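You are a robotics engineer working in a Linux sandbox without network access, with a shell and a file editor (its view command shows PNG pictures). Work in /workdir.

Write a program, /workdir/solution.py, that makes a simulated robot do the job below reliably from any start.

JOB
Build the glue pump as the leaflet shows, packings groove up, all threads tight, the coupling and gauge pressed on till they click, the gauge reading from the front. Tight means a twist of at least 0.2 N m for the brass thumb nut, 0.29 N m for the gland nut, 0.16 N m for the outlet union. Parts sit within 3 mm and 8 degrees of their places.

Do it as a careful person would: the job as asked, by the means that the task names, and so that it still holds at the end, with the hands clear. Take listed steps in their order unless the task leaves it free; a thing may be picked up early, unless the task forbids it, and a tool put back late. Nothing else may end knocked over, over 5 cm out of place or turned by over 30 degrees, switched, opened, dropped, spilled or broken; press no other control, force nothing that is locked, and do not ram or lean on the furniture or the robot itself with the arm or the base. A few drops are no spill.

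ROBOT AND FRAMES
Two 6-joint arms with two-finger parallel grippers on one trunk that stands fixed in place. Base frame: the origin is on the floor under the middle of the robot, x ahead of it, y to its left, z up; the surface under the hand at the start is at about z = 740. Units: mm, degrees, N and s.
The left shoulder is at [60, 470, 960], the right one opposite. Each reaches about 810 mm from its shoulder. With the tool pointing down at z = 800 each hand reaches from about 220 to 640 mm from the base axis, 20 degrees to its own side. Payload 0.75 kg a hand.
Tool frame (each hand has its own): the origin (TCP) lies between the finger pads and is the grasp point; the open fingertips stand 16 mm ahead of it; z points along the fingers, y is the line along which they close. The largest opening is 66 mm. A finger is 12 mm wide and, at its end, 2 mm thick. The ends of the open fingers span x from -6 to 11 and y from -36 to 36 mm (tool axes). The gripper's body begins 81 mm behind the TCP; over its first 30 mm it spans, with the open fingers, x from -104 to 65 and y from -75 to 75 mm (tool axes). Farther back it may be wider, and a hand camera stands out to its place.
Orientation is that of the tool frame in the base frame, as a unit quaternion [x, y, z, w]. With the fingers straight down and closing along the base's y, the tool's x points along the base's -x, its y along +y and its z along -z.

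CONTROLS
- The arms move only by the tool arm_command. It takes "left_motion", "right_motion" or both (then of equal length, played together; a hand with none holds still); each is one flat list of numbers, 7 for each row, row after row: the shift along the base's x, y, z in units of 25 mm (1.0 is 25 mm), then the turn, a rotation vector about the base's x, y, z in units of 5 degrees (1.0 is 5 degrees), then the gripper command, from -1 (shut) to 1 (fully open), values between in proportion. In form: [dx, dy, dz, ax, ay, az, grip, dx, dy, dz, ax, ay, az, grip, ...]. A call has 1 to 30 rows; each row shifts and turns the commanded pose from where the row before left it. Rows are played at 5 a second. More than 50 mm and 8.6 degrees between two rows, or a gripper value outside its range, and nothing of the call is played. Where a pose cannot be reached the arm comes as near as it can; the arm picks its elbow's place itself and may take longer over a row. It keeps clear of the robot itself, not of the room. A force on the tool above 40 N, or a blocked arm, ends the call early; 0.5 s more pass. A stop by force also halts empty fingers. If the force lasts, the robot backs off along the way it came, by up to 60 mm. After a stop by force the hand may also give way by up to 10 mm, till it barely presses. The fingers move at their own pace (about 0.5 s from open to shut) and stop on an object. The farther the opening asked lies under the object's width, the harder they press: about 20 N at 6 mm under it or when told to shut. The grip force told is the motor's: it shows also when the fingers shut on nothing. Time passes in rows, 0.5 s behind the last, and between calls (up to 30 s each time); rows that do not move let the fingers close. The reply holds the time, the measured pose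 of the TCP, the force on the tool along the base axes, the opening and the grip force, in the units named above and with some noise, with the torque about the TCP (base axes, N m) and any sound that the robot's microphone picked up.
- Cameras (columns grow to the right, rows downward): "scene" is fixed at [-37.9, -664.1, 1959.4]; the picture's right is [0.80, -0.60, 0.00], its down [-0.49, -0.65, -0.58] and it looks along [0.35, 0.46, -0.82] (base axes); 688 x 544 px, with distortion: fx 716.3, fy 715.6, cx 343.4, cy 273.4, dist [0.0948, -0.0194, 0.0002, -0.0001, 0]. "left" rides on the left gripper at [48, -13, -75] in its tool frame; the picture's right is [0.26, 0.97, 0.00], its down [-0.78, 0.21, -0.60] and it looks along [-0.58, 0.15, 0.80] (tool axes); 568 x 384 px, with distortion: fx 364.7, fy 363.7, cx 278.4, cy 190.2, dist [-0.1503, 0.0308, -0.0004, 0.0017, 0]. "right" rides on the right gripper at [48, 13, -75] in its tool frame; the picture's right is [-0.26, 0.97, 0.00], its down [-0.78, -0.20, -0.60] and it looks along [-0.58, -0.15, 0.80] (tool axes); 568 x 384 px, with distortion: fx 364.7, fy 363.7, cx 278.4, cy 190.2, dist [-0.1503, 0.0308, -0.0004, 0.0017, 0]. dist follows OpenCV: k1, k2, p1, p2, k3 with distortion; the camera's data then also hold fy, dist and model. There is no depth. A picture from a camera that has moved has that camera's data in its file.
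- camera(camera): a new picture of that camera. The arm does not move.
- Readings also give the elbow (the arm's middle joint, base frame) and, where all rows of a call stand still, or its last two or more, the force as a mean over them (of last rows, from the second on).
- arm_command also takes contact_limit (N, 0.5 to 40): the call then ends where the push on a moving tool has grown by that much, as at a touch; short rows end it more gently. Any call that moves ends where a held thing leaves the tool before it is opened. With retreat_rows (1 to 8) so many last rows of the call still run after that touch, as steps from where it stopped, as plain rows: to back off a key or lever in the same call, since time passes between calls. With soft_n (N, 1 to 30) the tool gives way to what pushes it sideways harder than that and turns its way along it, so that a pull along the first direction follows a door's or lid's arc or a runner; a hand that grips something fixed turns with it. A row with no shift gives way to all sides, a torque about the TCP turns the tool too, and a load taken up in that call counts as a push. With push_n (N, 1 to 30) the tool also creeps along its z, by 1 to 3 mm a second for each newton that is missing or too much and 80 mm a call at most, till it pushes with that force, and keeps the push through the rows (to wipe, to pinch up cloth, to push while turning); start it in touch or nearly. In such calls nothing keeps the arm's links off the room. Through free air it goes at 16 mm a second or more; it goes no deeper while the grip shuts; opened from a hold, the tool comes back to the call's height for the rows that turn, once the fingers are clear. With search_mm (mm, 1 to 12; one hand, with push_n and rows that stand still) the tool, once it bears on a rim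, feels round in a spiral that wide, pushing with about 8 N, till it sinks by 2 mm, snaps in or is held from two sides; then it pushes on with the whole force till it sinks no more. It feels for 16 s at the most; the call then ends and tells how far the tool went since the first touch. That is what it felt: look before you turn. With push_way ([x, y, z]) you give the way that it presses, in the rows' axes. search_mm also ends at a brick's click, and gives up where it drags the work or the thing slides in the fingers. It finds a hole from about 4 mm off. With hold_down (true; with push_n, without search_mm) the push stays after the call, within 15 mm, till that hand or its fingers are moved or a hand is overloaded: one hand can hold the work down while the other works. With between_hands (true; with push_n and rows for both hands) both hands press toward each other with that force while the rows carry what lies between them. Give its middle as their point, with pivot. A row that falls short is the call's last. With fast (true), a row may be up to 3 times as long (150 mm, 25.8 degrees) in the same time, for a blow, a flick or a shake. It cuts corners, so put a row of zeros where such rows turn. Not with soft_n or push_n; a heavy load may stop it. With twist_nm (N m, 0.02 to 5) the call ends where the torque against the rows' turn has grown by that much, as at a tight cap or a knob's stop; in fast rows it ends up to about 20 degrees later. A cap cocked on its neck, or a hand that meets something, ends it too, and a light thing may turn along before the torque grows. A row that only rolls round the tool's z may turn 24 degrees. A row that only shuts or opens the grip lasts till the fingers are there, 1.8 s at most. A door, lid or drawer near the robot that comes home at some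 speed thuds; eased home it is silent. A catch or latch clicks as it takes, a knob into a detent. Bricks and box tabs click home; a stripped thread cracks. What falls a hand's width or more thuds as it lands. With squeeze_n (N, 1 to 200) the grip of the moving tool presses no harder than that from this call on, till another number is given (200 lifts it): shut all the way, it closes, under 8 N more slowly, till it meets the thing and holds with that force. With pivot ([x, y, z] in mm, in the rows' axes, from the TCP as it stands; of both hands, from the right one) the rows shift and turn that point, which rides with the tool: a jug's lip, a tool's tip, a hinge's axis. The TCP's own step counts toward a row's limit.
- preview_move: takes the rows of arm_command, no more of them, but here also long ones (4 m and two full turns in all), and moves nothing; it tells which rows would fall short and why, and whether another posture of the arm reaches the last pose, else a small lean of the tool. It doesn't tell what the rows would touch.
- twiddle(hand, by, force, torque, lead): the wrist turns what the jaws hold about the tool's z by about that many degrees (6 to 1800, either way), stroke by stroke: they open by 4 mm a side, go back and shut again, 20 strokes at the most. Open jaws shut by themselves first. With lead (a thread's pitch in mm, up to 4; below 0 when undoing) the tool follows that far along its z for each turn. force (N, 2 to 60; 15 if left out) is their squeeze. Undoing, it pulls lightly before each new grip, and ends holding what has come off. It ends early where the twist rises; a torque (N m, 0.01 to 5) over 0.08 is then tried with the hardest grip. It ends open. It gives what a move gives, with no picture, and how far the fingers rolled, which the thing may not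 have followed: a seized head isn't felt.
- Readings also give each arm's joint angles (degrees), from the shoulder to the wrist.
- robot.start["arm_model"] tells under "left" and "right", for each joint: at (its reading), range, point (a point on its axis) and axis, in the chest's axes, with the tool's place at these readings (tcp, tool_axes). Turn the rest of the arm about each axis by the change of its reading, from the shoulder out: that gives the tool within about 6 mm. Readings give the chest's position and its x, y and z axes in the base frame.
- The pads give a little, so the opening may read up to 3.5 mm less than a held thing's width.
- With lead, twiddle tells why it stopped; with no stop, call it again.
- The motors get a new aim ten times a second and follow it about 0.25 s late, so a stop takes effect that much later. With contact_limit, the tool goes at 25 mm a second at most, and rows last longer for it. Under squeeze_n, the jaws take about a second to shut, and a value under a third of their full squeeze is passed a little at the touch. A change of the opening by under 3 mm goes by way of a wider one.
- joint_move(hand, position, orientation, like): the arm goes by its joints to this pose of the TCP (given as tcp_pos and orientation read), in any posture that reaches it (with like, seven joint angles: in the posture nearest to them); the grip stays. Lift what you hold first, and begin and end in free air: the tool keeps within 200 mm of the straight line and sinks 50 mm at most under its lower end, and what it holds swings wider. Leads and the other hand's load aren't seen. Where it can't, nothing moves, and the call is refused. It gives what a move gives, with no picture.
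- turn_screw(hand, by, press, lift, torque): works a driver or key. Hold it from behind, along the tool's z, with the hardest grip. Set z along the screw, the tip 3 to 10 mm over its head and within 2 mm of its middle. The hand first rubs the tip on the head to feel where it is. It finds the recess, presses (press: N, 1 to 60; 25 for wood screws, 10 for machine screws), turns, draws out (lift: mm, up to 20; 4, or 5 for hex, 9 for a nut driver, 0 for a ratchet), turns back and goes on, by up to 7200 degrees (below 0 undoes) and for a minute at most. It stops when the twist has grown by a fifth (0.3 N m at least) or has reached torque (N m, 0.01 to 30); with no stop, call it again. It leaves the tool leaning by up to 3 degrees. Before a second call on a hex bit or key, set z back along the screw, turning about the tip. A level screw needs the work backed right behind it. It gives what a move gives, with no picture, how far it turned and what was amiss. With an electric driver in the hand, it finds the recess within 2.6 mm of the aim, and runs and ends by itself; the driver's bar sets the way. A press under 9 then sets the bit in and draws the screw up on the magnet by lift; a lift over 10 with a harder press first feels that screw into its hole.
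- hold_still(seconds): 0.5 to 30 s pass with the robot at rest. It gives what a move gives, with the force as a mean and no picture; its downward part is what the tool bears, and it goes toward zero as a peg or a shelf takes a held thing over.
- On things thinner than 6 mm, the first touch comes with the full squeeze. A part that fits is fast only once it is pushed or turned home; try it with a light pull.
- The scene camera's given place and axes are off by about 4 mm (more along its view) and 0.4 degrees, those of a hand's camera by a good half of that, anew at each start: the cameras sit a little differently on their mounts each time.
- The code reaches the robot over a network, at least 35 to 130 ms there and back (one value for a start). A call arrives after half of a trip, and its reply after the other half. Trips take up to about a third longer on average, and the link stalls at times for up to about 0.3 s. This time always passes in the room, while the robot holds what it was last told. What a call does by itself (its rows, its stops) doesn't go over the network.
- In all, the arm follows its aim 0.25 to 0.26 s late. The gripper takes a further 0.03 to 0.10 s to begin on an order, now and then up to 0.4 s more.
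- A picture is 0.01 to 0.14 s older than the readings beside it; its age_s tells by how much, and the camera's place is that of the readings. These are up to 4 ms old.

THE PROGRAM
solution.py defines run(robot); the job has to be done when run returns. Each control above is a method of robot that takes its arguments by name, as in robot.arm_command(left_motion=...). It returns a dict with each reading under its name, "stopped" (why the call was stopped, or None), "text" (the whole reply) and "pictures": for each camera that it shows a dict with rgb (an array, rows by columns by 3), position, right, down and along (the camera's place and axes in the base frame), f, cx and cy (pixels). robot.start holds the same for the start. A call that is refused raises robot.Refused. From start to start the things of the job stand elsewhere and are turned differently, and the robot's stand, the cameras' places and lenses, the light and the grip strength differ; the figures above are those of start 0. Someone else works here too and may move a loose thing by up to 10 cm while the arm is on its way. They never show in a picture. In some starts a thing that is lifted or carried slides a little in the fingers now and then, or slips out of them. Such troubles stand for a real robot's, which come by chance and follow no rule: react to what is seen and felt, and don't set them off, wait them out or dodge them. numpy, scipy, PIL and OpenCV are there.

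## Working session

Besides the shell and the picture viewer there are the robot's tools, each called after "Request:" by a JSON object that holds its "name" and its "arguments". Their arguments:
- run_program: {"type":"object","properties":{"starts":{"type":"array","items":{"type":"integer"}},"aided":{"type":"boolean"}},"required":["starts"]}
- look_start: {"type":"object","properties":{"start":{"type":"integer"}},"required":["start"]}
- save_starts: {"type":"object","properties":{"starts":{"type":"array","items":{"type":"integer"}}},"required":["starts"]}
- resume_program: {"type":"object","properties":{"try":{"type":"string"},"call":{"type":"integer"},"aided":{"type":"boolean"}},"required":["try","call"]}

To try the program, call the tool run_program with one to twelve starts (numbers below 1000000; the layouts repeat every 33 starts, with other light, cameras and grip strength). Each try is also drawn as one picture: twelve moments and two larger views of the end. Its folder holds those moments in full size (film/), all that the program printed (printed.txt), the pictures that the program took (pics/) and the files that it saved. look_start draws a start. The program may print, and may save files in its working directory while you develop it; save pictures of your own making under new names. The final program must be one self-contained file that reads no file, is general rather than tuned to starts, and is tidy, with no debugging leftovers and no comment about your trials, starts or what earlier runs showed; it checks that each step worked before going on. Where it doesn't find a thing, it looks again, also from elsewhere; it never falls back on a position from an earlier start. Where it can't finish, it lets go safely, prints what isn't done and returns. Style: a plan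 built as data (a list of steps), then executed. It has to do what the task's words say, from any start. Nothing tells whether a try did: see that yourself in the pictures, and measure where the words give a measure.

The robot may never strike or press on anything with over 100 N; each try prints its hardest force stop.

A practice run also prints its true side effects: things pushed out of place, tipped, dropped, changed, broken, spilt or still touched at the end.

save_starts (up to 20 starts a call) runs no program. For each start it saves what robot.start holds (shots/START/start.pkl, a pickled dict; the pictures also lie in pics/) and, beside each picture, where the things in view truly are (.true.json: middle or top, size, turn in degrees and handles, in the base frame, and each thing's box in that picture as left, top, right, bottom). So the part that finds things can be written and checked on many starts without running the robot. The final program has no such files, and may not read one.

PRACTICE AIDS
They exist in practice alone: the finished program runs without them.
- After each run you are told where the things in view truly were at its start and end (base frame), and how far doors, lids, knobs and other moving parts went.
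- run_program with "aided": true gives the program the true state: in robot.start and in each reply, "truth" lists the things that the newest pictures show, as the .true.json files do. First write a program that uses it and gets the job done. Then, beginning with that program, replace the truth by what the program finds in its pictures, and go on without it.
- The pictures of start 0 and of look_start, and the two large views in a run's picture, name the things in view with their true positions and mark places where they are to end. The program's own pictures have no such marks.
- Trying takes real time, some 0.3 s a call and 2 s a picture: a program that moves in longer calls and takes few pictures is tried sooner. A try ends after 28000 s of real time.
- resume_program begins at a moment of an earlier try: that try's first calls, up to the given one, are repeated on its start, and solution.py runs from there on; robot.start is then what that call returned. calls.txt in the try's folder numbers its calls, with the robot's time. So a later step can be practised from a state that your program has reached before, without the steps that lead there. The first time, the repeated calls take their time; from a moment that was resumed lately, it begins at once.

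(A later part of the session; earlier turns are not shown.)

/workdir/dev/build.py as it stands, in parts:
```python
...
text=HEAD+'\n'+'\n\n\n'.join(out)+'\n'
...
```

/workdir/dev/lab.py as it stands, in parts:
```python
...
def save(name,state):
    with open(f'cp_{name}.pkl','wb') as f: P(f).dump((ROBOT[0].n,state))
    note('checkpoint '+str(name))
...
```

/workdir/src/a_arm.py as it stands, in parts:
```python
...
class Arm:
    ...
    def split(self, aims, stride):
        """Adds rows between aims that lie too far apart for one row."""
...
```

View /workdir/runs/048_start399950/film.png

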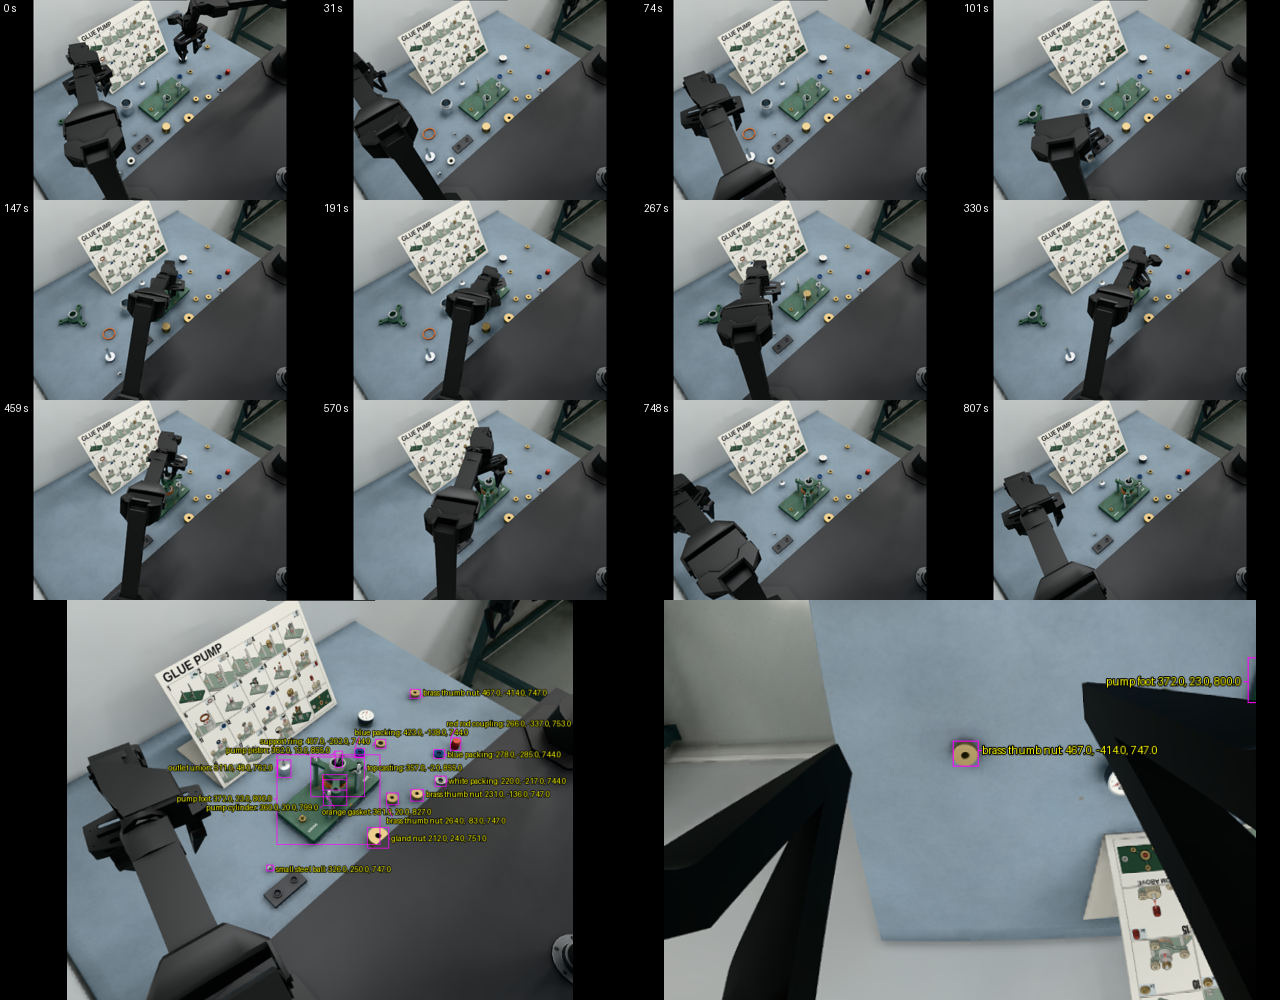

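View /workdir/runs/048_start828404/film.png

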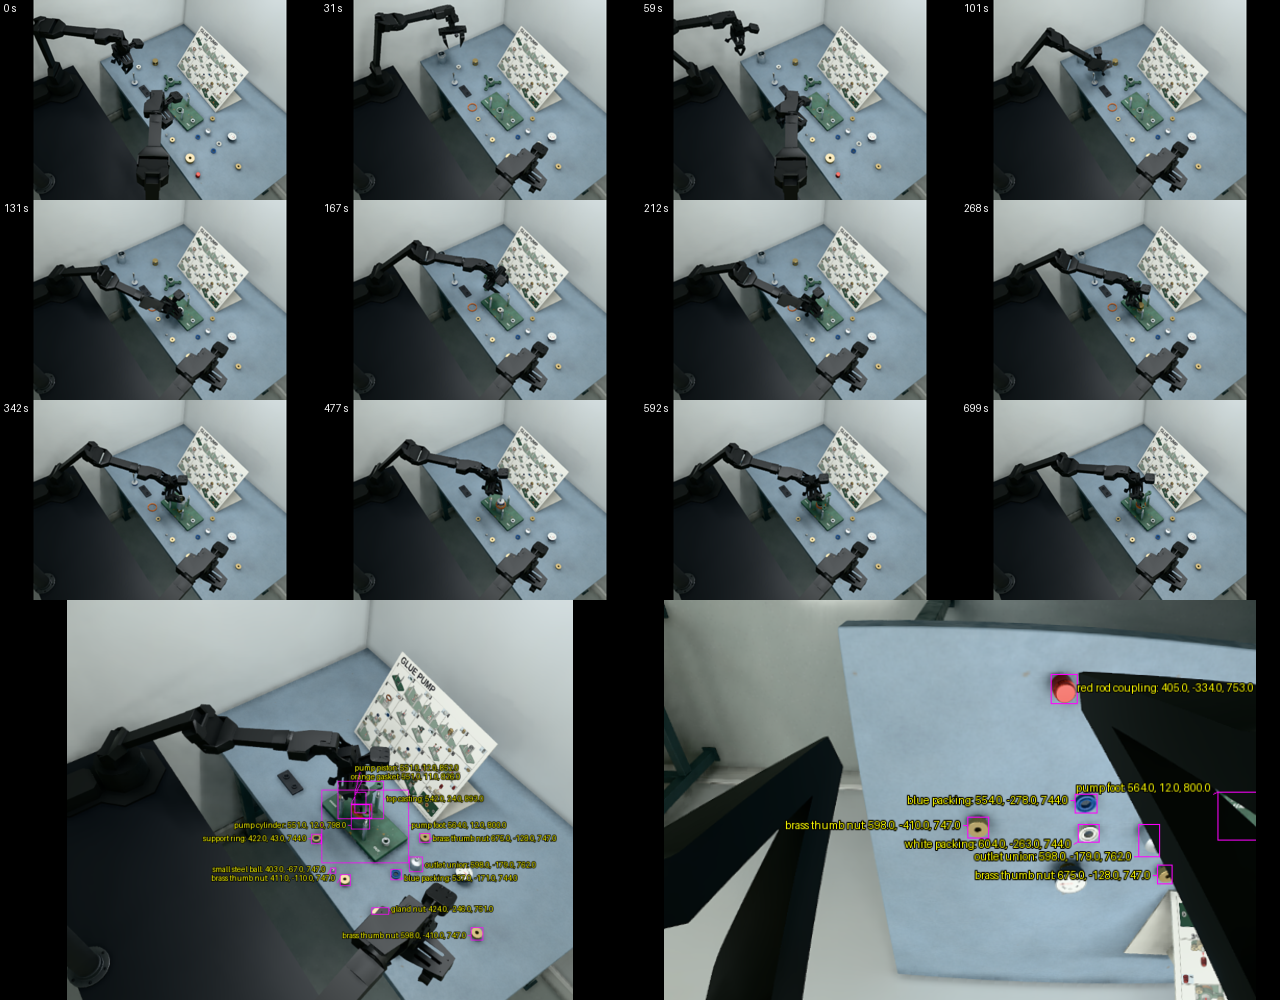

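```bash
cd /workdir; sed -n 255,620p src/e_hands.py
```

```text
        """How to bring a part that has fallen over nearer to standing: the hand leans one way to take it, the other to put it."""
        kind, grip, bodies, choices = part.kind, TURNING_GRIPS[part.kind], self.bodies(part), []

        def costs(arm, side, change, body, headings):
            return self.awkwardness(arm, 7 + side * change / 2, body, grip, bodies, headings + 90 - 90 * side)

        headings = BEARINGS if part.tilt() > 160 else np.array([part.heading()])
        for arm, rest in product(self.arms, kind.rests()):
            change = np.clip(part.tilt() - rest[0], 0, 92)
            takes = {side: costs(arm, side, -change, part, headings) for side in (1, -1)}
            if not -10 < part.tilt() - rest[0] < 105 or rest[0] > 160 or min(map(min, takes.values())) > 500:
                continue
            for spot in self.world.free_spots(part, 60, (arm, 0)):
                body, onward = resting(kind, rest, 0, spot), 0
                if rest[0]:
                    onward = 30 + np.min([costs(*way, -min(rest[0], 92), body, BEARINGS) for way in product(self.arms, (1, -1))], 0)
                for side, take in takes.items():
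                    put = costs(arm, side, change, body, BEARINGS) + onward
                    first, second, back = headings[take.argmin()], BEARINGS[put.argmin()], 90 - 90 * side
                    choices.append((take.min() + put.min(), Move(arm, grip, hand_axes(first + back, 7 - side * change / 2),
                                    hand_axes(second + back, 7 + side * change / 2), resting(kind, rest, second, spot))))
        cost, move = min(choices, key=lambda choice: choice[0], default=(1e4, None))
        note("turn", kind=kind.name, cost=cost, tilt=part.tilt(), to=move and (move.arm.name, round(move.where.tilt()), move.where.base, round(move.take[2, 0], 2)))
        if cost > 800:
            raise Trouble(f"no hand can stand the {kind.name} up again")
        return move

    # ---------------------------------------------------------- looking closely

    def look_from(self, arm, poses, body, worth, onward=None):
        """Takes a picture of the body from the best of these (position, axes, merit) that has a clear way onward.

        worth rates what each would show.
        """
        opening = arm.opening if self.load else WIDEST
        view, points = self.views[arm].imagined(arm.joints, opening), self.hull(arm, opening)
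        pillars, choices = pillars_of(self.bodies(body) + [body]), []
        near = [other for other in self.bodies(body) if norm((other.base - body.base)[:2]) < other.kind.radius + other.kind.height]
        for wanted, axes, merit in poses:
            position = arm.within_reach(wanted, axes, REACH - 10)
            try:
                joints = arm.solve(position, axes)
            except Trouble:
                continue
            held = [self.in_world(self.load.held, position, axes)] if self.load else []
            margin = np.minimum(joints - arm.limits[:, 0], arm.limits[:, 1] - joints).min()
            hull, shifts = arm.hull(joints, points), [0] if onward is None else np.outer([0, 0.35, 0.7], onward - position)
            choices.append((merit * worth(view.imagined(joints, opening), near + held) - 4 * max(10 - margin, 0) ** 2
                            - self.misgivings(arm, position, axes, 20) / 2
                            - max(self.world.crowding(hull + shift, pillars) for shift in shifts) - max(20 - joints[4], 0) ** 2
                            - max(into_body(arm, joints).min(0).max() + 4, 0) ** 2, position, axes))
        if not choices:
            raise Trouble(f"the {arm.name} hand cannot look at the {body.kind.name}")
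        self.travel(arm, *max(choices, key=lambda choice: choice[0])[1:], None if self.load else WIDEST, rest=2)
        return self.look(arm)

    def look_at(self, arm, body, axes):
        """Takes a close, steep picture of the body, if that can be with the tool turned like these axes."""
        spot, turns = np.r_[body.middle()[:2], body.columns()[:, 3].max()], [(axes, 1)]
        if lean_of(axes) > 12 or norm((spot - arm.shoulder)[:2]) > 560:
            outward = heading(spot - arm.shoulder)
            turns += [(hand_axes(bearing_of(axes)), 0.9)]
            turns += [(hand_axes(outward, lean) @ spin(roll), 0.75) for lean in (20, 42) for roll in (-150, 0, 150)]
        poses = [(spot + turned @ [max(22, body.kind.radius) + x, y, -z], turned, merit * (1 - np.hypot(x, y) / 150))
                 for turned, merit in turns for x in (-20, 0, 20) for y in (-20, 0, 20) for z in (50, 75, 105, 140)]

        def worth(view, others):
            sight = view.eye - spot
            return 700 * view.edges(body, others, 8)[3] * max(sight[2], 0) ** 1.5 / norm(sight) ** 2

        return self.look_from(arm, poses, body, worth)

    def vantages(self, spot):
        """Places from which to look for something near that spot, and then anywhere."""
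        arm = min(self.arms, key=lambda arm: norm(spot - arm.shoulder))
        for swerve, back, height in (0, 70, 980), (-70, 110, 990), (70, 110, 990), (0, 190, 1010), (0, 0, 1000):
            axes = hand_axes(heading(spot - arm.shoulder) + swerve, -12)
            position = np.r_[np.clip(spot[:2] + back * axes[:2, 0], [260, -600], [500, self.world.wall - 140]), height]
            yield arm, arm.within_reach(position, axes, REACH - 15), axes
        for arm in sorted(self.arms, key=lambda other: other is not arm):
            for pose in SURVEY:
                yield arm, *self.listed_pose(arm, *pose)

    def find_pump(self):
        """Finds the pump anew from above, for it may have been shifted."""
        pump = self.world.pump
        for vantage in islice(self.vantages(pump.point(*PLATE_MIDDLE)), 1, 5):
            self.travel(*vantage, WIDEST, rest=2)
            view, stood = self.look(vantage[0]), Body(pump.kind, [*pump.base[:2], TABLE], pump.axes)
            plate = view.plate_near(stood)
            seen = view.best_fit([stood] + [plate.turned(by * UP, plate.base) for by in range(-4, 5, 2)],
                                 self.bodies(pump), reach=10)
            note("refind", view, seen, moved=seen.base - pump.base, yaw=wrap(seen.heading() - pump.heading()))
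            if seen.support > 0.35 and seen.evidence > 15:
                pump.base, pump.axes = seen.base, spin(seen.heading())
                return

    def search_for(self, kind, spot, unrest):
        """Finds a part that is no longer where it was, however it lies."""
        for vantage in self.vantages(spot):
            self.travel(*vantage, WIDEST, rest=2)
            view = self.look(vantage[0])
            found = [self.world.lying_at(view, kind, stray, self.bodies(), 8 + kind.height / 4, max(unrest, KNOCKED))
                     for stray in self.world.strays(view)]
            found = [body for body in found if view.has_colour(body)]
            found += [self.world.lying_at(view, kind, Body(kind, sighting.place()).middle(), self.bodies(), 4, 0)
                      for sighting in sightings_in(view, [*LOOSE, FOOT])
                      if sighting.kind is kind and sighting.merit > 0.15 and not sighting.belongs_to(self.bodies())]
            note("search", view, *found, ev=[round(body.evidence) for body in found])
            taken = [(at, 10) for at in self.mirages]
            taken += [(body.middle(), 0.8 * (body.kind.face[2] + kind.face[2])) for body in self.bodies()]
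            found = [body for body in found if (body.support > 0.45 or body.evidence > 35) and body.shown > 0.6
                     and all(norm(body.middle() - at) > gap for at, gap in taken) and self.world.room(body.base[None]) > 3]
            if found:
                part = max(found, key=lambda body: body.evidence * (1 + 0.3 * (body.tilt() < 25)))
                part.unrest = max(unrest, KNOCKED * (part.tilt() > 25))
                if part.tilt() < 25:
                    self.world.find_heading(part, [view])
                self.world.parts.append(part)
                return part
        doubtful, self.mirages = self.mirages, []
        raise (Trouble if doubtful else Missing)(f"the {kind.name} was not found")

    def see_closely(self, arm, part, axes):
        """The part as a close picture shows it."""
        view, kind = self.look_at(arm, part, axes), part.kind
        if kind.ball:  # its shadow has an edge too, so the fit starts from all round
            base = part.base.copy()
            if base[2] < TABLE + HOLDER + 2:
                base[2] = TABLE + HOLDER * (self.world.at_holder(view, base) and self.failures % 3 < 2)
            shifts = 0 * UP, *4 * CIRCLE[::2], *8 * CIRCLE
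            seen = view.best_fit([Body(kind, base + shift) for shift in shifts], self.bodies(part), reach=2)
        else:
            seen = view.best_fit(part.swivelled(60), self.bodies(part), reach=8)
        if part.unrest and not (kind.ball or kind.pieces):
            lying = self.world.lying_at(view, kind, part.middle(), self.bodies(part), 10, part.unrest)
            if not 25 < lying.tilt() < 160:
                lying.axes = lying.axes @ spin((part.heading() - lying.heading()) * np.sign(lying.axes[2, 2]))
            seen = max(seen, lying, key=lambda body: body.evidence)
        if kind is GAUGE and seen.tilt() < 25:
            self.world.find_heading(seen, [view])
        note("pick", view, seen, moved=seen.base - part.base, yaw=seen.heading(), tilt=seen.tilt(), truth=lab_truth(self.robot, seen))
        return seen

    # ---------------------------------------------------------- taking and leaving

    def forget(self, part):
        """Forgets a part that is not where, or not as, it was believed to be."""
        self.world.parts.remove(part)
        self.mirages.append(part.middle())

    def fetch(self, part, goal, rise):
        """Takes the part so that it can be put at goal, first standing it up or handing it over if need be."""
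        for _ in range(12):
            try:
                move = self.plan_turn(part) if part.tilt() > 25 else self.plan_move(part, goal, rise)
            except Trouble:
                self.forget(part)
                raise
            seen = self.see_closely(move.arm, part, move.take)
            if seen.support < (0.4 if part.kind.ball else 0.28) - 0.01 * self.failures - 0.02 * min(len(self.mirages), 3):
                self.forget(part)
                part = self.search_for(part.kind, part.base, part.unrest)
                continue
            turned, tipped = wrap(seen.heading() - part.heading()), seen.tilt() - part.tilt()
            part.base, part.axes = seen.base, seen.axes
            if abs(turned) < 12 and abs(tipped) < 12:
                self.pick(part, move._replace(take=spin(turned) @ move.take))
                if move.where is goal:
                    return
                self.set_down(move.where, move.put)
        raise Trouble(f"the {part.kind.name} could not be picked up")

    def reach_round(self, arm, part, grip, axes):
        """Brings the open fingers down on both sides of the part."""
        position = grip.tool_at(part, axes)
        self.travel(arm, np.r_[position[:2], part.columns()[:, 3].max() + 11 - (axes @ [grip.x, 0, TIPS])[2]], axes, grip.open)
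        if arm.pose()[0][2] > position[2] + 50:
            arm.go(arm.line(position + 20 * UP, axes, 15))
        arm.trim(np.zeros(3), position, 0.9)
        arm.descend(np.zeros(3), position)

    @staticmethod
    def close_on(arm, part, grip):
        arm.set_grip(0, squeeze_n=grip.squeeze)
        if not grip.holds(arm.opening):
            raise Trouble(f"the fingers did not close on the {part.kind.name}")

    @staticmethod
    def open_off(arm, part, grip):
        position, axes = arm.pose()
        arm.set_grip(grip.width + 8)
        arm.lift(max(part.columns()[:, 3].max() + 12 - (position + TIPS * axes[:, 2])[2], 12), 15, learn=False)

    def pick(self, part, move):
        arm, unrest, part.unrest = move.arm, part.unrest, max(part.unrest, KNOCKED)
        self.reach_round(arm, part, move.grip, move.take)
        position, turned = arm.pose()
        self.close_on(arm, part, move.grip)
        note("grip", opening=arm.opening, force=arm.reply[arm.name + "_finger_force"], miss=position - move.grip.tool_at(part, move.take))
        part.unrest, base = unrest, (part.base - position) @ turned * [1, 0, 1] + [0, move.grip.y, 0]
        self.world.parts.remove(part)
        self.load = Load(move, part, Body(part.kind, base, turned.T @ part.axes))
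        arm.expect_new_load()
        arm.lift(32, 12)

    def turn_load(self, rise):
        """Chooses anew the side from which the held part is to be put in its place."""
        arm, grip, _, put, where = move = self.load.move
        bearings = bearing_of(put) + np.arange(0, 360, where.kind.period or STRIDE)
        costs = self.awkwardness(arm, lean_of(put), where, grip.snug(), self.bodies(), bearings, rise)
        self.load = self.load._replace(move=move._replace(put=hand_axes(bearings[costs.argmin()], lean_of(put))))

    def set_down(self, where, axes):
        arm, part, point = self.active, self.load.part, self.load.held.base
        self.travel(arm, where.base + 14 * UP - axes @ point, axes)
        arm.descend(point, where.base + 0.5 * UP)
        part.base, part.axes = where.base, where.axes
        self.world.parts.append(part)
        self.let_go()

    def put_aside(self):
        """Sets the load down on a free spot of the table, lying as it did when it was taken."""
        (arm, grip, take, _, _), part, held = self.load
        lean = np.clip(lean_of(take) + turn_between(take.T @ part.axes, held.axes)[1],
                       min(lean_of(take), -35), max(lean_of(take), 50))
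        rest = min(part.kind.rests(), key=lambda rest: abs(rest[0] - part.tilt()))
        choices = [(cost, bearing, spot) for spot in self.world.free_spots(part, 35, (arm, lean)) for cost, bearing in
                   zip(self.awkwardness(arm, lean, resting(part.kind, rest, 0, spot), grip, self.bodies(), BEARINGS), BEARINGS)]
        if not choices:
            raise Trouble("there is no free spot on the table")
        _, bearing, spot = min(choices, key=lambda choice: choice[0])
        facing, part.unrest = part.heading() + bearing - bearing_of(take), max(part.unrest, KNOCKED)
        self.set_down(resting(part.kind, rest, facing, spot), hand_axes(bearing, lean))

    def back_off(self):
        """Opens fingers that carry nothing, and rises a little."""
        arm = self.active
        if arm:
            self.load = None if arm.is_empty() else self.load
            if arm.grip == 0 and not self.load:
                arm.set_grip(arm.opening + 10)
            arm.lift(15, 5, learn=False)

    def withdraw(self):
        """Leaves the hands empty and clear of the work."""
        for self.failures in range(3):
            try:
                if self.failures or self.load or self.active and self.active.grip == 0:
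                    self.back_off()
                if self.load:
                    self.put_aside()
                return self.park()
            except Trouble as trouble:
                print(f"While withdrawing: {trouble}")

    def let_go(self):
        (move, _, held), self.load = self.load, None
        move.arm.expect_new_load()
        self.open_off(move.arm, self.in_world(held, *move.arm.pose()), move.grip)

    @staticmethod
    def in_world(held, position, axes):
        return Body(held.kind, position + axes @ held.base, axes @ held.axes)

    def see_held(self, view):
        """Learns from the picture how the part sits in the fingers."""
        held = self.load.held
        seen = self.in_world(held, view.at, view.hand)
        if held.kind.ball:
            return seen  # it mirrors the fingers, and shows no clear edge between them
        seen = view.in_fingers(seen)
        if held.kind is GAUGE:
            seen.axes = spin(wrap(np.argmax(view.needle(seen)) - NEEDLE - seen.heading())) @ seen.axes
        base, axes = (seen.base - view.at) @ view.hand, view.hand.T @ seen.axes
        note("held", view, seen, moved=base - held.base, tilt=turn_between(held.axes, axes))
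        swung = axes[:, 2] @ held.axes[:, 2] < np.cos(np.radians(20 + 3 * self.failures))
        if seen.support > 0.33:
            held.base, held.axes = base, axes
        if swung:
            self.put_aside()
            raise Trouble("it has swung round in the fingers")
        return self.in_world(held, view.at, view.hand)
```

```bash
cd /workdir; sed -n 150,400p src/a_arm.py | grep -v '^\s*$'; grep -n "def swivelled" -A8 src/b_shapes.py; grep -n "def best_fit" -A12 src/c_sight.py;  grep -n "    def fit" -A42 src/c_sight.py; grep -n "^EAR\|^CORNERS\|^STUD\|^ROD\|^CASTING\|^PISTON" -A1 src/b_shapes.py; ls runs/048_start399950/pics | grep png | sed -n 34,56p | tr '\n' ' '; for d in runs/0*_start5 runs/0*_start38 runs/0*_start14 runs/0*_start47 runs/0*_start16 runs/0*_start49 runs/0*_start82 runs/0*_start115; do echo $d; grep -a -c . $d/printed.txt; done 2>/dev/null | paste - -; cat dev/n.sh; cat dev/pic.py | head -30
```

```text
        return position + self.errors[12:], axes, jacobian
    def pose(self):
        """Where the tool truly is."""
        return self.truly(self.joints)[:2]
    def twist(self):
        """The twist about the upright that withstands a clockwise turn, less the last joint's friction."""
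        along = self.pose()[1][:, 2]
        return (self.reply[self.name + "_wrist_torque"] @ along + self.friction[5] * self.STIFFNESS[5] / 1000) / along[2]
    def hull(self, joints, points):
        """These points of the tool, and the underside of the forearm, in the room."""
        position, axes, jacobian = self.truly(joints)
        under = position - WRIST * axes[:, 2] + self.forearm * jacobian[3:, 3] - 32 * UP
        return np.vstack([position + points @ axes.T] + [under + side * jacobian[3:, 1] for side in (-22, 0, 22)])
    def solve(self, position, axes, near=None):
        """Motor angles that truly put the tool at this pose."""
        if near is None:
            out = position - WRIST * axes[:, 2] - self.shoulder
            roll = wrap(bearing_of(axes) - heading(out))
            near = np.array([heading(out) * self.axes[0, 2], 20, 90, 0, 65, roll * np.sign(self.axes[5, 2])])
        return self.inverse(position - self.errors[12:], axes, near + self.errors[:6]) - self.errors[:6]
    def play(self, aims, rest=0, **options):
        """Sends motor angles as rows."""
        aims = np.clip(list(aims) + [aims[-1]] * rest, self.limits[:, 0] + 1, self.limits[:, 1] - 1)
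        aims = self.split(aims, 3 if options.get("fast") else 1)
        self.rows += len(aims)
        for first in range(0, len(aims), 30):
            rows, (at, turned, _) = [], self.forward(self.aim)
            for self.aim in aims[first:first + 30]:
                position, axes, _ = self.forward(self.aim)
                rows += [*(position - at) / 25, *turn_between(turned, axes) / 5, np.clip(self.grip / 33 - 1, -1, 1)]
                at, turned = position, axes
            try:
                self.read(self.robot.arm_command(**{self.name + "_motion": [float(v) for v in rows]}, **options))
                stopped = self.reply["stopped"] or ("out of reach" in self.reply["text"] and "it fell short")
            except self.robot.Refused as refusal:
                stopped = refusal
            if stopped:
                self.lose_aim()
                raise Stopped(f"the {self.name} arm was stopped: {stopped}")
            if self.is_empty():
                raise Trouble(f"the {self.name} fingers are shut on nothing")
    def is_empty(self):
        return self.grip == 0 and self.opening < 1.2
    def lose_aim(self):
        """After a stop, the commanded pose is only roughly known."""
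        self.aim, self.strain, self.way, self.sure = self.joints.copy(), np.zeros(6), np.zeros(6), False
    def regain_aim(self):
        """A move by the joints, to where the arm already is, sets the commanded pose exactly; many rows let it drift."""
        if self.sure and self.rows < 100:
            return
        aim = self.joints + self.lead(self.joints, 0)
        position, axes, _ = self.forward(aim)
        try:
            self.read(self.robot.joint_move(hand=self.name, position=position.tolist(),
                                            like=self.reply[self.name + "_joint angles"],
                                            orientation=Rotation.from_matrix(axes).as_quat().tolist()))
            self.aim, self.way, self.sure, self.rows = aim, np.zeros(6), True, 0
        except self.robot.Refused:
            self.sure = False
    def shares(self, joints):
        """The shares of the learnt sag and friction that each joint has in this posture."""
        position, axes, _ = self.forward(joints)
        reach = norm((position - WRIST * axes[:, 2] - self.shoulder)[:2])
        return np.array([[1, reach / 470, 1, 1, 1, 1], [1, 0.36 + reach / 800, 1, 1, 1, 1]])
    def lead(self, joints, way):
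        """How far the command has to lie from these angles for the joints to move that way."""
        return (self.shares(joints) * [self.sag, way * self.friction]).sum(0)
    def slack_lead(self, share):
        """The present lead, cut back to a share of what it takes to move each joint."""
        return np.clip(self.aim - self.joints, self.lead(self.joints, -share), self.lead(self.joints, share))
    def go(self, path, rest=1, learn=True, **options):
        """Runs along motor angles, leading each joint by its friction."""
        before, last, lead, way, aims = self.joints, self.joints, self.slack_lead(0.7), np.zeros(6), []
        for joints in path:
            moving = abs(joints - last) > 0.04
            way = np.where(moving, np.sign(joints - last), way)
            last = np.where(moving, joints, last)
            lead = np.where(moving, self.lead(joints, way), lead)
            aims.append(joints + lead)
        self.way, self.strain = way, np.zeros(6)
        self.play(aims, rest, **options)
        self.doubt += np.diag([0.003, 0.002]) ** 2 * norm(self.joints[1:3] - before[1:3]) ** 2 + np.diag([2e-4, 1e-4])
        if learn and self.sure:
            self.learn_friction(way, self.joints - before)
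    def learn_friction(self, way, moved):
        shares, surprises = self.shares(self.joints), self.aim - self.joints - self.lead(self.joints, way)
        for joint in np.flatnonzero(way):
            if abs(moved[joint]) > 0.06 or surprises[joint] * way[joint] > 0:
                sense, doubt = shares[:, joint] * [1, way[joint]], self.doubt[joint]
                gain = doubt @ sense / (sense @ doubt @ sense + 0.13 ** 2)
                self.sag[joint] += gain[0] * np.clip(surprises[joint], -1, 1)
                self.friction[joint] += gain[1] * np.clip(surprises[joint], -1, 1)
                doubt -= np.outer(gain, sense @ doubt)
        self.friction = np.clip(self.friction, 0.3 * self.FRICTION, 2.5 * self.FRICTION)
    def relax(self):
        """Stops pressing, without moving."""
        self.way, self.strain = np.zeros(6), np.zeros(6)
        self.play([self.joints + self.slack_lead(0.5)])
    def split(self, aims, stride):
        """Adds rows between aims that lie too far apart for one row."""
        rows, last = [], self.aim
        for aim in aims:
            (at, turned, _), (position, axes, _) = self.forward(last), self.forward(aim)
            count = int(max(norm(position - at) / 46, norm(turn_between(turned, axes)) / 8.2) / stride) + 1
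            rows += list(np.linspace(last, aim, count + 1)[1:])
            last = aim
        return rows
    def line(self, position, axes, step=30.0, start=None):
        """Motor angles along a straight line that slows toward its end."""
        path = [self.joints if start is None else start]
        at, turned, _ = self.truly(path[0])
        rotation = turn_between(turned, axes)
        count = int(max(norm(position - at) / step, norm(rotation) / 6)) + 1
        shares = np.linspace(0, 1, count + 1)[1:]
        if norm(position - at) > 8:
            shares = np.r_[shares[:-1], 1 - 0.3 / count, 1]
        for share in shares:
            path.append(self.solve(at + share * (position - at), turn(share * rotation) @ turned, path[-1]))
        return path[1:]
    def swing(self, position, axes, start=None):
        """Motor angles for a long move at height, around the shoulder."""
        start = self.joints if start is None else start
        at, goal = self.truly(start)[0], self.solve(position, axes)
        count = int(max(norm(position - at) / 38, abs(goal - start).max() / 7)) + 1
        path = []
        for share in np.r_[np.linspace(0, 1, count + 1)[1:-1], 1 - 0.3 / count]:
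            joints = start + share * (goal - start)
            point, turned, _ = self.truly(joints)
            point[2] = at[2] + share * (position[2] - at[2])
            path.append(self.solve(self.within_reach(point, turned), turned, joints))
        return path + [goal]
    def within_reach(self, position, axes, reach=REACH):
        """The position, drawn toward the shoulder as far as the arm's length asks."""
        out = position - WRIST * axes[:, 2] - self.shoulder
        spare = np.sqrt(max(reach ** 2 - out[2] ** 2, 0)) / norm(out[:2])
        return position - np.r_[out[:2], 0] * max(1 - spare, 0)
    def rates(self, point):
        """Where a point of the tool is, and how it moves for each degree of each joint."""
        position, axes, jacobian = self.truly(self.joints)
        return position + axes @ point, np.radians(jacobian[:3] + cross(jacobian[3:].T, axes @ point).T)
    def above(self, point, goal, height):
        """From where the shoulder alone would lower a point of the tool by that height onto goal."""
        rates = self.rates(point)[1][:, 1]
        return goal + rates * height / rates[2]
    def trim(self, point, goal, tolerance, arc=False):
        """Brings a point of the tool over goal, or onto the shoulder's arc through it.
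        The joints stick and slip, so the wrist takes a run-up and tries till it comes to rest well.
        """
        for _ in range(8):
            at, rates = self.rates(point)
            miss = (self.above(point, goal, arc * (at - goal)[2]) - at)[:2]
            step = np.linalg.solve(rates[:2, 3:5], miss)
            off = abs(step) * norm(rates[:2, 3:5], axis=0) > tolerance
            if not off.any():
                break
            if norm(miss) > 5:
                position, axes = self.pose()
                self.go(self.line(position + [*miss, 0], axes))
                continue
            way, target = np.r_[0, 0, 0, -1.0 * off, 0], self.joints + np.r_[0, 0, 0, step, 0]
            aim = np.where(way, target + self.lead(target, 0) + way * self.wrist_lead, self.aim)
            self.play([aim - way * share for share in (1.7, 1.7, 0.8, 0.2, 0)])
            self.way = np.where(way, way, self.way)
            self.wrist_lead += 0.5 * way * np.clip(target - self.joints, -0.5, 0.5)
        note("trim", tries=_, miss=miss)
    def nudge(self, step, rows):
        """A short move, in which joints that go on their way keep the lead that they were seen to need."""
        way = np.sign(step) * (abs(step) > 0.05)
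        first = self.joints + np.where((way == 0) | (way == self.way), self.aim - self.joints, self.lead(self.joints, way))
        self.way = np.where(way, way, self.way)
        self.play(np.linspace(first, first + step * abs(way), rows + 1)[1:], 1)
    def descend(self, point, goal):
        """Lowers a point of the tool onto goal with shoulder and wrist, or till it rests on something."""
        owed = 0.0
        for _ in range(5):
            at, rates = self.rates(point)
            drop = at[2] - goal[2]
            short = min(drop / 2, 0.08 * drop * (drop > 5) + 4 * (self.way[1] * rates[2, 1] >= 0))
            if drop < 0.6 or owed > 9:
                break
            step = np.zeros(6)
            step[[1, 3, 4]] = np.linalg.solve(rates[:, [1, 3, 4]], goal + short * UP - at)
            self.nudge(step, int(drop / 5) + 2)
            owed += self.rates(point)[0][2] - goal[2] - short
        note("descend", tries=_, owed=owed, miss=self.rates(point)[0] - goal)
        if owed > 9:
            self.relax()
    def sink(self, depth, point):
        """Lowers a point of the tool with the shoulder alone, so that the wrist holds still if it meets something."""
        self.nudge(np.eye(6)[1] * -depth / self.rates(point)[1][2, 1], int(depth / 2.5) + 1)
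    def correction(self, point, goal, most):
        """The turns of the wrist, so many degrees at the most, that bring a point of the tool over goal."""
        at, rates = self.rates(point)
        return np.clip(np.linalg.solve(rates[:2, 3:5], (goal - at)[:2]), -most, most)
    def wiggle(self, point, goal, width, roll=0.0):
        """Lets a point of the tool circle round goal and roll to and fro, widening and narrowing again; both in degrees."""
        centre = self.aim.copy()
        centre[3:] = (self.joints + self.strain + self.sag)[3:] + [*self.correction(point, goal, 1), 0]
        shares = np.r_[np.linspace(0.35, 1, 15), np.linspace(0.9, 0, 9)]
        angles = np.arange(len(shares)) * np.pi / 3.5
        sway = shares * [width * np.cos(angles), width * np.sin(angles), roll * np.sin(0.6 * angles)]
        self.way[3:] = 0
        self.play(centre + sway.T @ np.eye(6)[3:])
    def push(self, point, goal, force):
        """Presses straight down with that force, while the wrist keeps a point of the tool over goal."""
        strain = self.forward(self.joints)[2][2] * -force / self.STIFFNESS
        aim = self.aim + strain - self.strain
        aim[1:3] = (self.joints + strain + self.lead(self.joints, np.eye(6)[1] * np.sign(strain)))[1:3]
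        aim[3:5] += 0.8 * self.correction(point, goal, 0.4)
        self.strain = strain
        self.play(np.linspace(self.aim, aim, 3)[1:], 1)
    def lift(self, height, step=30.0, **options):
        position, axes = self.pose()
        self.go(self.line(self.within_reach(position + height * UP, axes, REACH + 10), axes, step), **options)
    def set_grip(self, opening, **options):
        self.grip = min(opening, WIDEST)
        self.play([self.aim], **options)
    def expect_new_load(self):
        self.doubt[1:3, 0, 0] += 0.06
145:    def swivelled(self, most):
146-        """The body, and if it is not round, the same turned about its axis by up to so many degrees."""
147-        return [self.turned(by * self.axes[:, 2], self.base) for by in (range(-most, most + 1, 6) if self.kind.pieces else [0])]
148-
149-    def blocks(self, points, eye):
150-        return self.kind.blocks((points - self.base) @ self.axes, (eye - points) @ self.axes)
151-
152-    def columns(self):
153-        """Upright cylinders (x, y, radius, top) that together hold it."""
162:    def best_fit(self, guesses, others=(), **options):
163-        return max((self.fit(guess, others, **options) for guess in guesses), key=lambda fit: fit.support)
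164-
165-    def in_fingers(self, guess):
166-        """The pose of a held part, which may have slid or swung there."""
167-        def best(starts, reach, doubt):
168-            return max((self.fit(start, (), reach, doubt, self.hand) for start in starts),
169-                       key=lambda fit: fit.evidence - 1.5 * abs(wrap(fit.heading() - guess.heading())) * bool(fit.kind.pieces))
170-
171-        (x, y, z), seen = self.hand.T, best(guess.swivelled(18), 3, (2, 1.5, 1, 1, 3, 3))
172-        wide = seen
173-        if seen.support < 0.33:
174-            far = best([guess.turned(by * y, self.at + 9 * z) for by in range(-80, 81, 8)], 7, (3, 1.5, 3, 2, 4, 4))
136:    def fit(self, guess, others=(), reach=0.0, doubt=(5, 5, 0.01, 0.01, 0.01, 3), frame=np.eye(3), near=None):
137-        """The pose near guess that the picture shows. doubt: mm along and degrees about frame's axes."""
138-        body = Body(guess.kind, guess.base, guess.axes)
139-        if reach:
140-            body.base += self.search(body, others, reach, near, frame)[1]
141-        prior, moved = np.diag(np.r_[doubt[:3], np.radians(doubt[3:])] ** -2.0), np.zeros(6)
142-        for width in 3.5, 2.5, 2.0, 1.5, 1.5:
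143-            points, pixels, normals, body.shown = self.edges(body, others, near=near)
144-            if len(points) < 12:
145-                body.support = body.evidence = 0.0
146-                return body
147-            miss, clear = self.nearest_edges(pixels, normals, width)
148-            rates = np.stack([((self.pixels(points + 0.01 * way) - pixels) * normals).sum(1) for way in np.eye(3)], 1)
149-            mark = body.mark()
150-            rates = 100 * np.c_[rates @ frame, cross(points - mark, rates) @ frame]
151-            step = np.zeros(6)
152-            for _ in range(3):
153-                weights = clear / (1 + ((miss - rates @ step) / (0.4 * width)) ** 2) / 4
154-                step = np.linalg.solve((rates.T * weights) @ rates + prior, (rates.T * weights) @ miss - prior @ moved)
155-            moved += step
156-            rotation = turn(np.degrees(frame @ step[3:]))
157-            body.axes, body.base = rotation @ body.axes, mark + frame @ step[:3] + rotation @ (body.base - mark)
158-            body.support = np.mean(clear * np.exp(-(miss - rates @ step) ** 2))
159-            body.evidence = (body.support - 0.3) * len(points)
160-        return body
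161-
162-    def best_fit(self, guesses, others=(), **options):
163-        return max((self.fit(guess, others, **options) for guess in guesses), key=lambda fit: fit.support)
164-
165-    def in_fingers(self, guess):
166-        """The pose of a held part, which may have slid or swung there."""
167-        def best(starts, reach, doubt):
168-            return max((self.fit(start, (), reach, doubt, self.hand) for start in starts),
169-                       key=lambda fit: fit.evidence - 1.5 * abs(wrap(fit.heading() - guess.heading())) * bool(fit.kind.pieces))
170-
171-        (x, y, z), seen = self.hand.T, best(guess.swivelled(18), 3, (2, 1.5, 1, 1, 3, 3))
172-        wide = seen
173-        if seen.support < 0.33:
174-            far = best([guess.turned(by * y, self.at + 9 * z) for by in range(-80, 81, 8)], 7, (3, 1.5, 3, 2, 4, 4))
175-            wide = far if far.support > seen.support + 0.12 else seen
176-        for _ in range(3 * (seen.support < 0.55)):
177-            swung = [wide.turned(by, self.at + 12 * z) for by in (-14 * y, -7 * y, 7 * y, 14 * y, -4 * x, 4 * x)]
178-            slid = [Body(wide.kind, wide.base + by * z, wide.axes) for by in (-9, -6, -3, 3, 6)]
180:PISTON = Kind("piston", "white", (16, 0, 19), [(0, 101), (4, 101), (6, 98), (6, 16), (19, 16), (19, 0), (0, 0)])
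181-NUT = Kind("thumb nut", "brass", (15, 4.3, 13.2),
--
196:EAR = Kind("ear", "green", (17.2, 4.9, 11.2), [(4.9, 6, 0), (4.9, 17.2), (11.2, 17.2), (11.2, 6)])
197-POCKET = Kind("pocket", "steel", (26, 15.5, 19), [(5.8, 20), (15.5, 20.1, 0), (15.5, 26), (19, 26), (19, 20)])
198:STUD = Kind("stud", "steel", (121, 0, 3.5), [(0, 121), (2.9, 121), (4, 119.5, 0), (4, 97, 0), (6.5, 97), (6.5, 20), (0, 20)])
199-BOSS = Kind("outlet boss", "steel", (34, 4.3, 11), [(4.3, 20, 0), (4.3, 32), (6.5, 34), (11, 34), (11, 20)])
--
204:CORNERS = [spin(angle)[:, 0] * 58 for angle in (90, 210, 330)]
205-BOSS_AT, NIPPLE_AT, PLATE = (97.2, 10, 0), (-96.8, 10, 0), 20
206:CASTING = Kind("top casting", "steel", BOX.face, pieces=[(BOX, (0, 0, 0))] + [(EAR, at) for at in CORNERS],
207-               ground=("table", 48), period=120,
179_left.png 185_left.png 210_left.png 212_left.png 220_left.png 235_left.png 237_left.png 239_left.png 248_left.png 272_left.png 274_left.png 285_left.png 320_left.png 322_left.png 325_left.png 327_left.png 330_left.png 333_left.png 336_left.png 338_left.png 340_left.png 342_left.png 344_left.png runs/013_start5	56
runs/014_start5	1
runs/033_start5	10
runs/043_start38	11
runs/014_start14	1
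runs/037_start14	6
runs/043_start47	2
runs/014_start16	1
runs/036_start16	16
runs/037_start16	6
runs/038_start49	5
runs/039_start82	12
runs/041_start82	0
runs/043_start115	6
#!/bin/bash
# notes of a run: n.sh RUN_start from to [width]
d=/workdir/runs/$1; sed 's/np.float64//g; s/np.int64//g; s/  */ /g; s/(the readings are from after the stop)//; s/; the commanded pose is now the measured one//' $d/notes.txt | awk -v a=${2:-0} -v b=${3:-99999} '$1>=a && $1<=b' | cut -c1-${4:-200}
import sys,pickle,glob,json,time,re; sys.path[:0]=['/workdir/dev','/workdir/src']
import lab
from f_job import *
from sheet import sheet
from data import draw,NAMES
class R: pass
def pictures(run):
    out=[]
    for f in sorted(glob.glob(f'/workdir/runs/{run}/pics/*.json'),key=lambda f:int(f.split('/')[-1].split('_')[0])):
        if 'true' in f: continue
        n,h=f.split('/')[-1][:-5].split('_'); p=json.load(open(f)); p['file']=f[:-4]+'png'; out.append((int(n),h,p))
    return out
def survey_views(run,count=20):
    P=pictures(run); st=pickle.load(open(f"/workdir/shots/{int(run.split('start')[1])%33}/start.pkl",'rb')); r=R(); r.start=st
    A={h:Arm(r,h,[]) for h in('left','right')}; V=[]
    for n,h,p in [x for x in P if x[0]>0 and x[1]!='scene'][:count]:
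        p['rgb']=cv2.imread(p['file'])[...,::-1].copy(); a=A[h]; hand=camera_axes(p)@a.mount[1].T
        a.joints=a.solve(p['position']-hand@a.mount[0],hand); V.append(View(a,p))
    return A,V
```

```bash
cd /workdir; python3 - <<'E'
from PIL import Image,ImageDraw
import glob,os
fs=sorted(glob.glob('runs/048_start399950/pics/*.png'))
calls=[l.split() for l in open('runs/048_start399950/calls.txt')]
cams=[(int(c[0]),float(c[1])) for c in calls if c[-1]=='camera']
hand=[f for f in fs if not os.path.basename(f).startswith('000')]
print(len(cams),len(hand))
sel=[(f,c) for f,c in zip(hand,cams) if 400<c[1]<600][:12]
print([(os.path.basename(f),c) for f,c in sel])
S=Image.new('RGB',(568*3,384*4))
for i,(f,c) in enumerate(sel):
    im=Image.open(f).convert('RGB'); ImageDraw.Draw(im).text((5,5),f'{os.path.basename(f)} {c}',fill='yellow'); S.paste(im,(568*(i%3),384*(i//3)))
S.save('tmp/c399.png')
E
sed -n 235,300p runs/048_start399950/calls.txt | awk '{printf "%s:%s:%s ",$1,$2,substr($4,1,3)}'; echo; sed -n 320,361p runs/048_start828404/calls.txt | awk '{printf "%s:%s:%s ",$1,$2,substr($4,1,3)}'
```

```text
102 102
[('272_left.png', (234, 408.7)), ('274_left.png', (236, 412.9)), ('285_left.png', (246, 434.6)), ('320_left.png', (279, 501.4)), ('322_left.png', (281, 505.8)), ('325_left.png', (283, 512.4)), ('327_left.png', (285, 519.5)), ('330_left.png', (288, 526.3)), ('333_left.png', (291, 533.0)), ('336_left.png', (293, 540.7)), ('338_left.png', (295, 546.6)), ('340_left.png', (297, 551.0))]
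235:412.9:arm 236:412.9:cam 237:416.3:arm 238:417.9:arm 239:419.5:arm 240:421.0:arm 241:423.2:arm 242:424.6:arm 243:426.1:arm 244:427.7:arm 245:434.6:arm 246:434.6:cam 247:436.5:arm 248:437.9:arm 249:439.5:arm 250:441.1:arm 251:442.6:arm 252:444.2:arm 253:445.8:arm 254:447.4:arm 255:449.0:arm 256:450.5:arm 257:452.5:arm 258:453.7:arm 259:459.1:arm 260:460.4:arm 261:461.8:arm 262:463.4:arm 263:465.0:arm 264:466.1:arm 265:471.5:arm 266:472.7:arm 267:478.1:arm 268:479.3:arm 269:484.6:arm 270:486.4:arm 271:487.6:arm 272:488.8:arm 273:494.7:arm 274:495.5:arm 275:496.4:arm 276:497.8:arm 277:498.7:joi 278:501.3:arm 279:501.4:cam 280:505.7:arm 281:505.8:cam 282:512.4:arm 283:512.4:cam 284:519.5:arm 285:519.5:cam 286:522.2:arm 287:526.2:arm 288:526.3:cam 289:528.9:joi 290:532.7:arm 291:533.0:cam 292:540.6:arm 293:540.7:cam 294:546.4:arm 295:546.6:cam 296:551.0:arm 297:551.0:cam 298:555.5:arm 299:555.5:cam 300:559.7:arm 
320:631.7:arm 321:633.2:arm 322:634.8:arm 323:636.4:arm 324:638.0:arm 325:639.6:arm 326:641.1:arm 327:642.5:arm 328:643.6:arm 329:649.0:arm 330:650.1:arm 331:652.0:arm 332:653.2:arm 333:655.0:arm 334:657.6:joi 335:659.8:arm 336:659.8:cam 337:663.6:arm 338:665.0:arm 339:666.1:arm 340:667.1:arm 341:668.2:arm 342:670.0:arm 343:671.6:arm 344:673.6:arm 345:675.6:arm 346:678.4:joi 347:680.7:arm 348:680.8:cam 349:683.0:arm 350:684.4:arm 351:685.6:arm 352:686.4:arm 353:690.5:arm 354:691.7:arm 355:693.3:arm 356:694.3:arm 357:695.5:arm 358:696.6:arm 359:697.9:arm 360:699.1:arm 
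```

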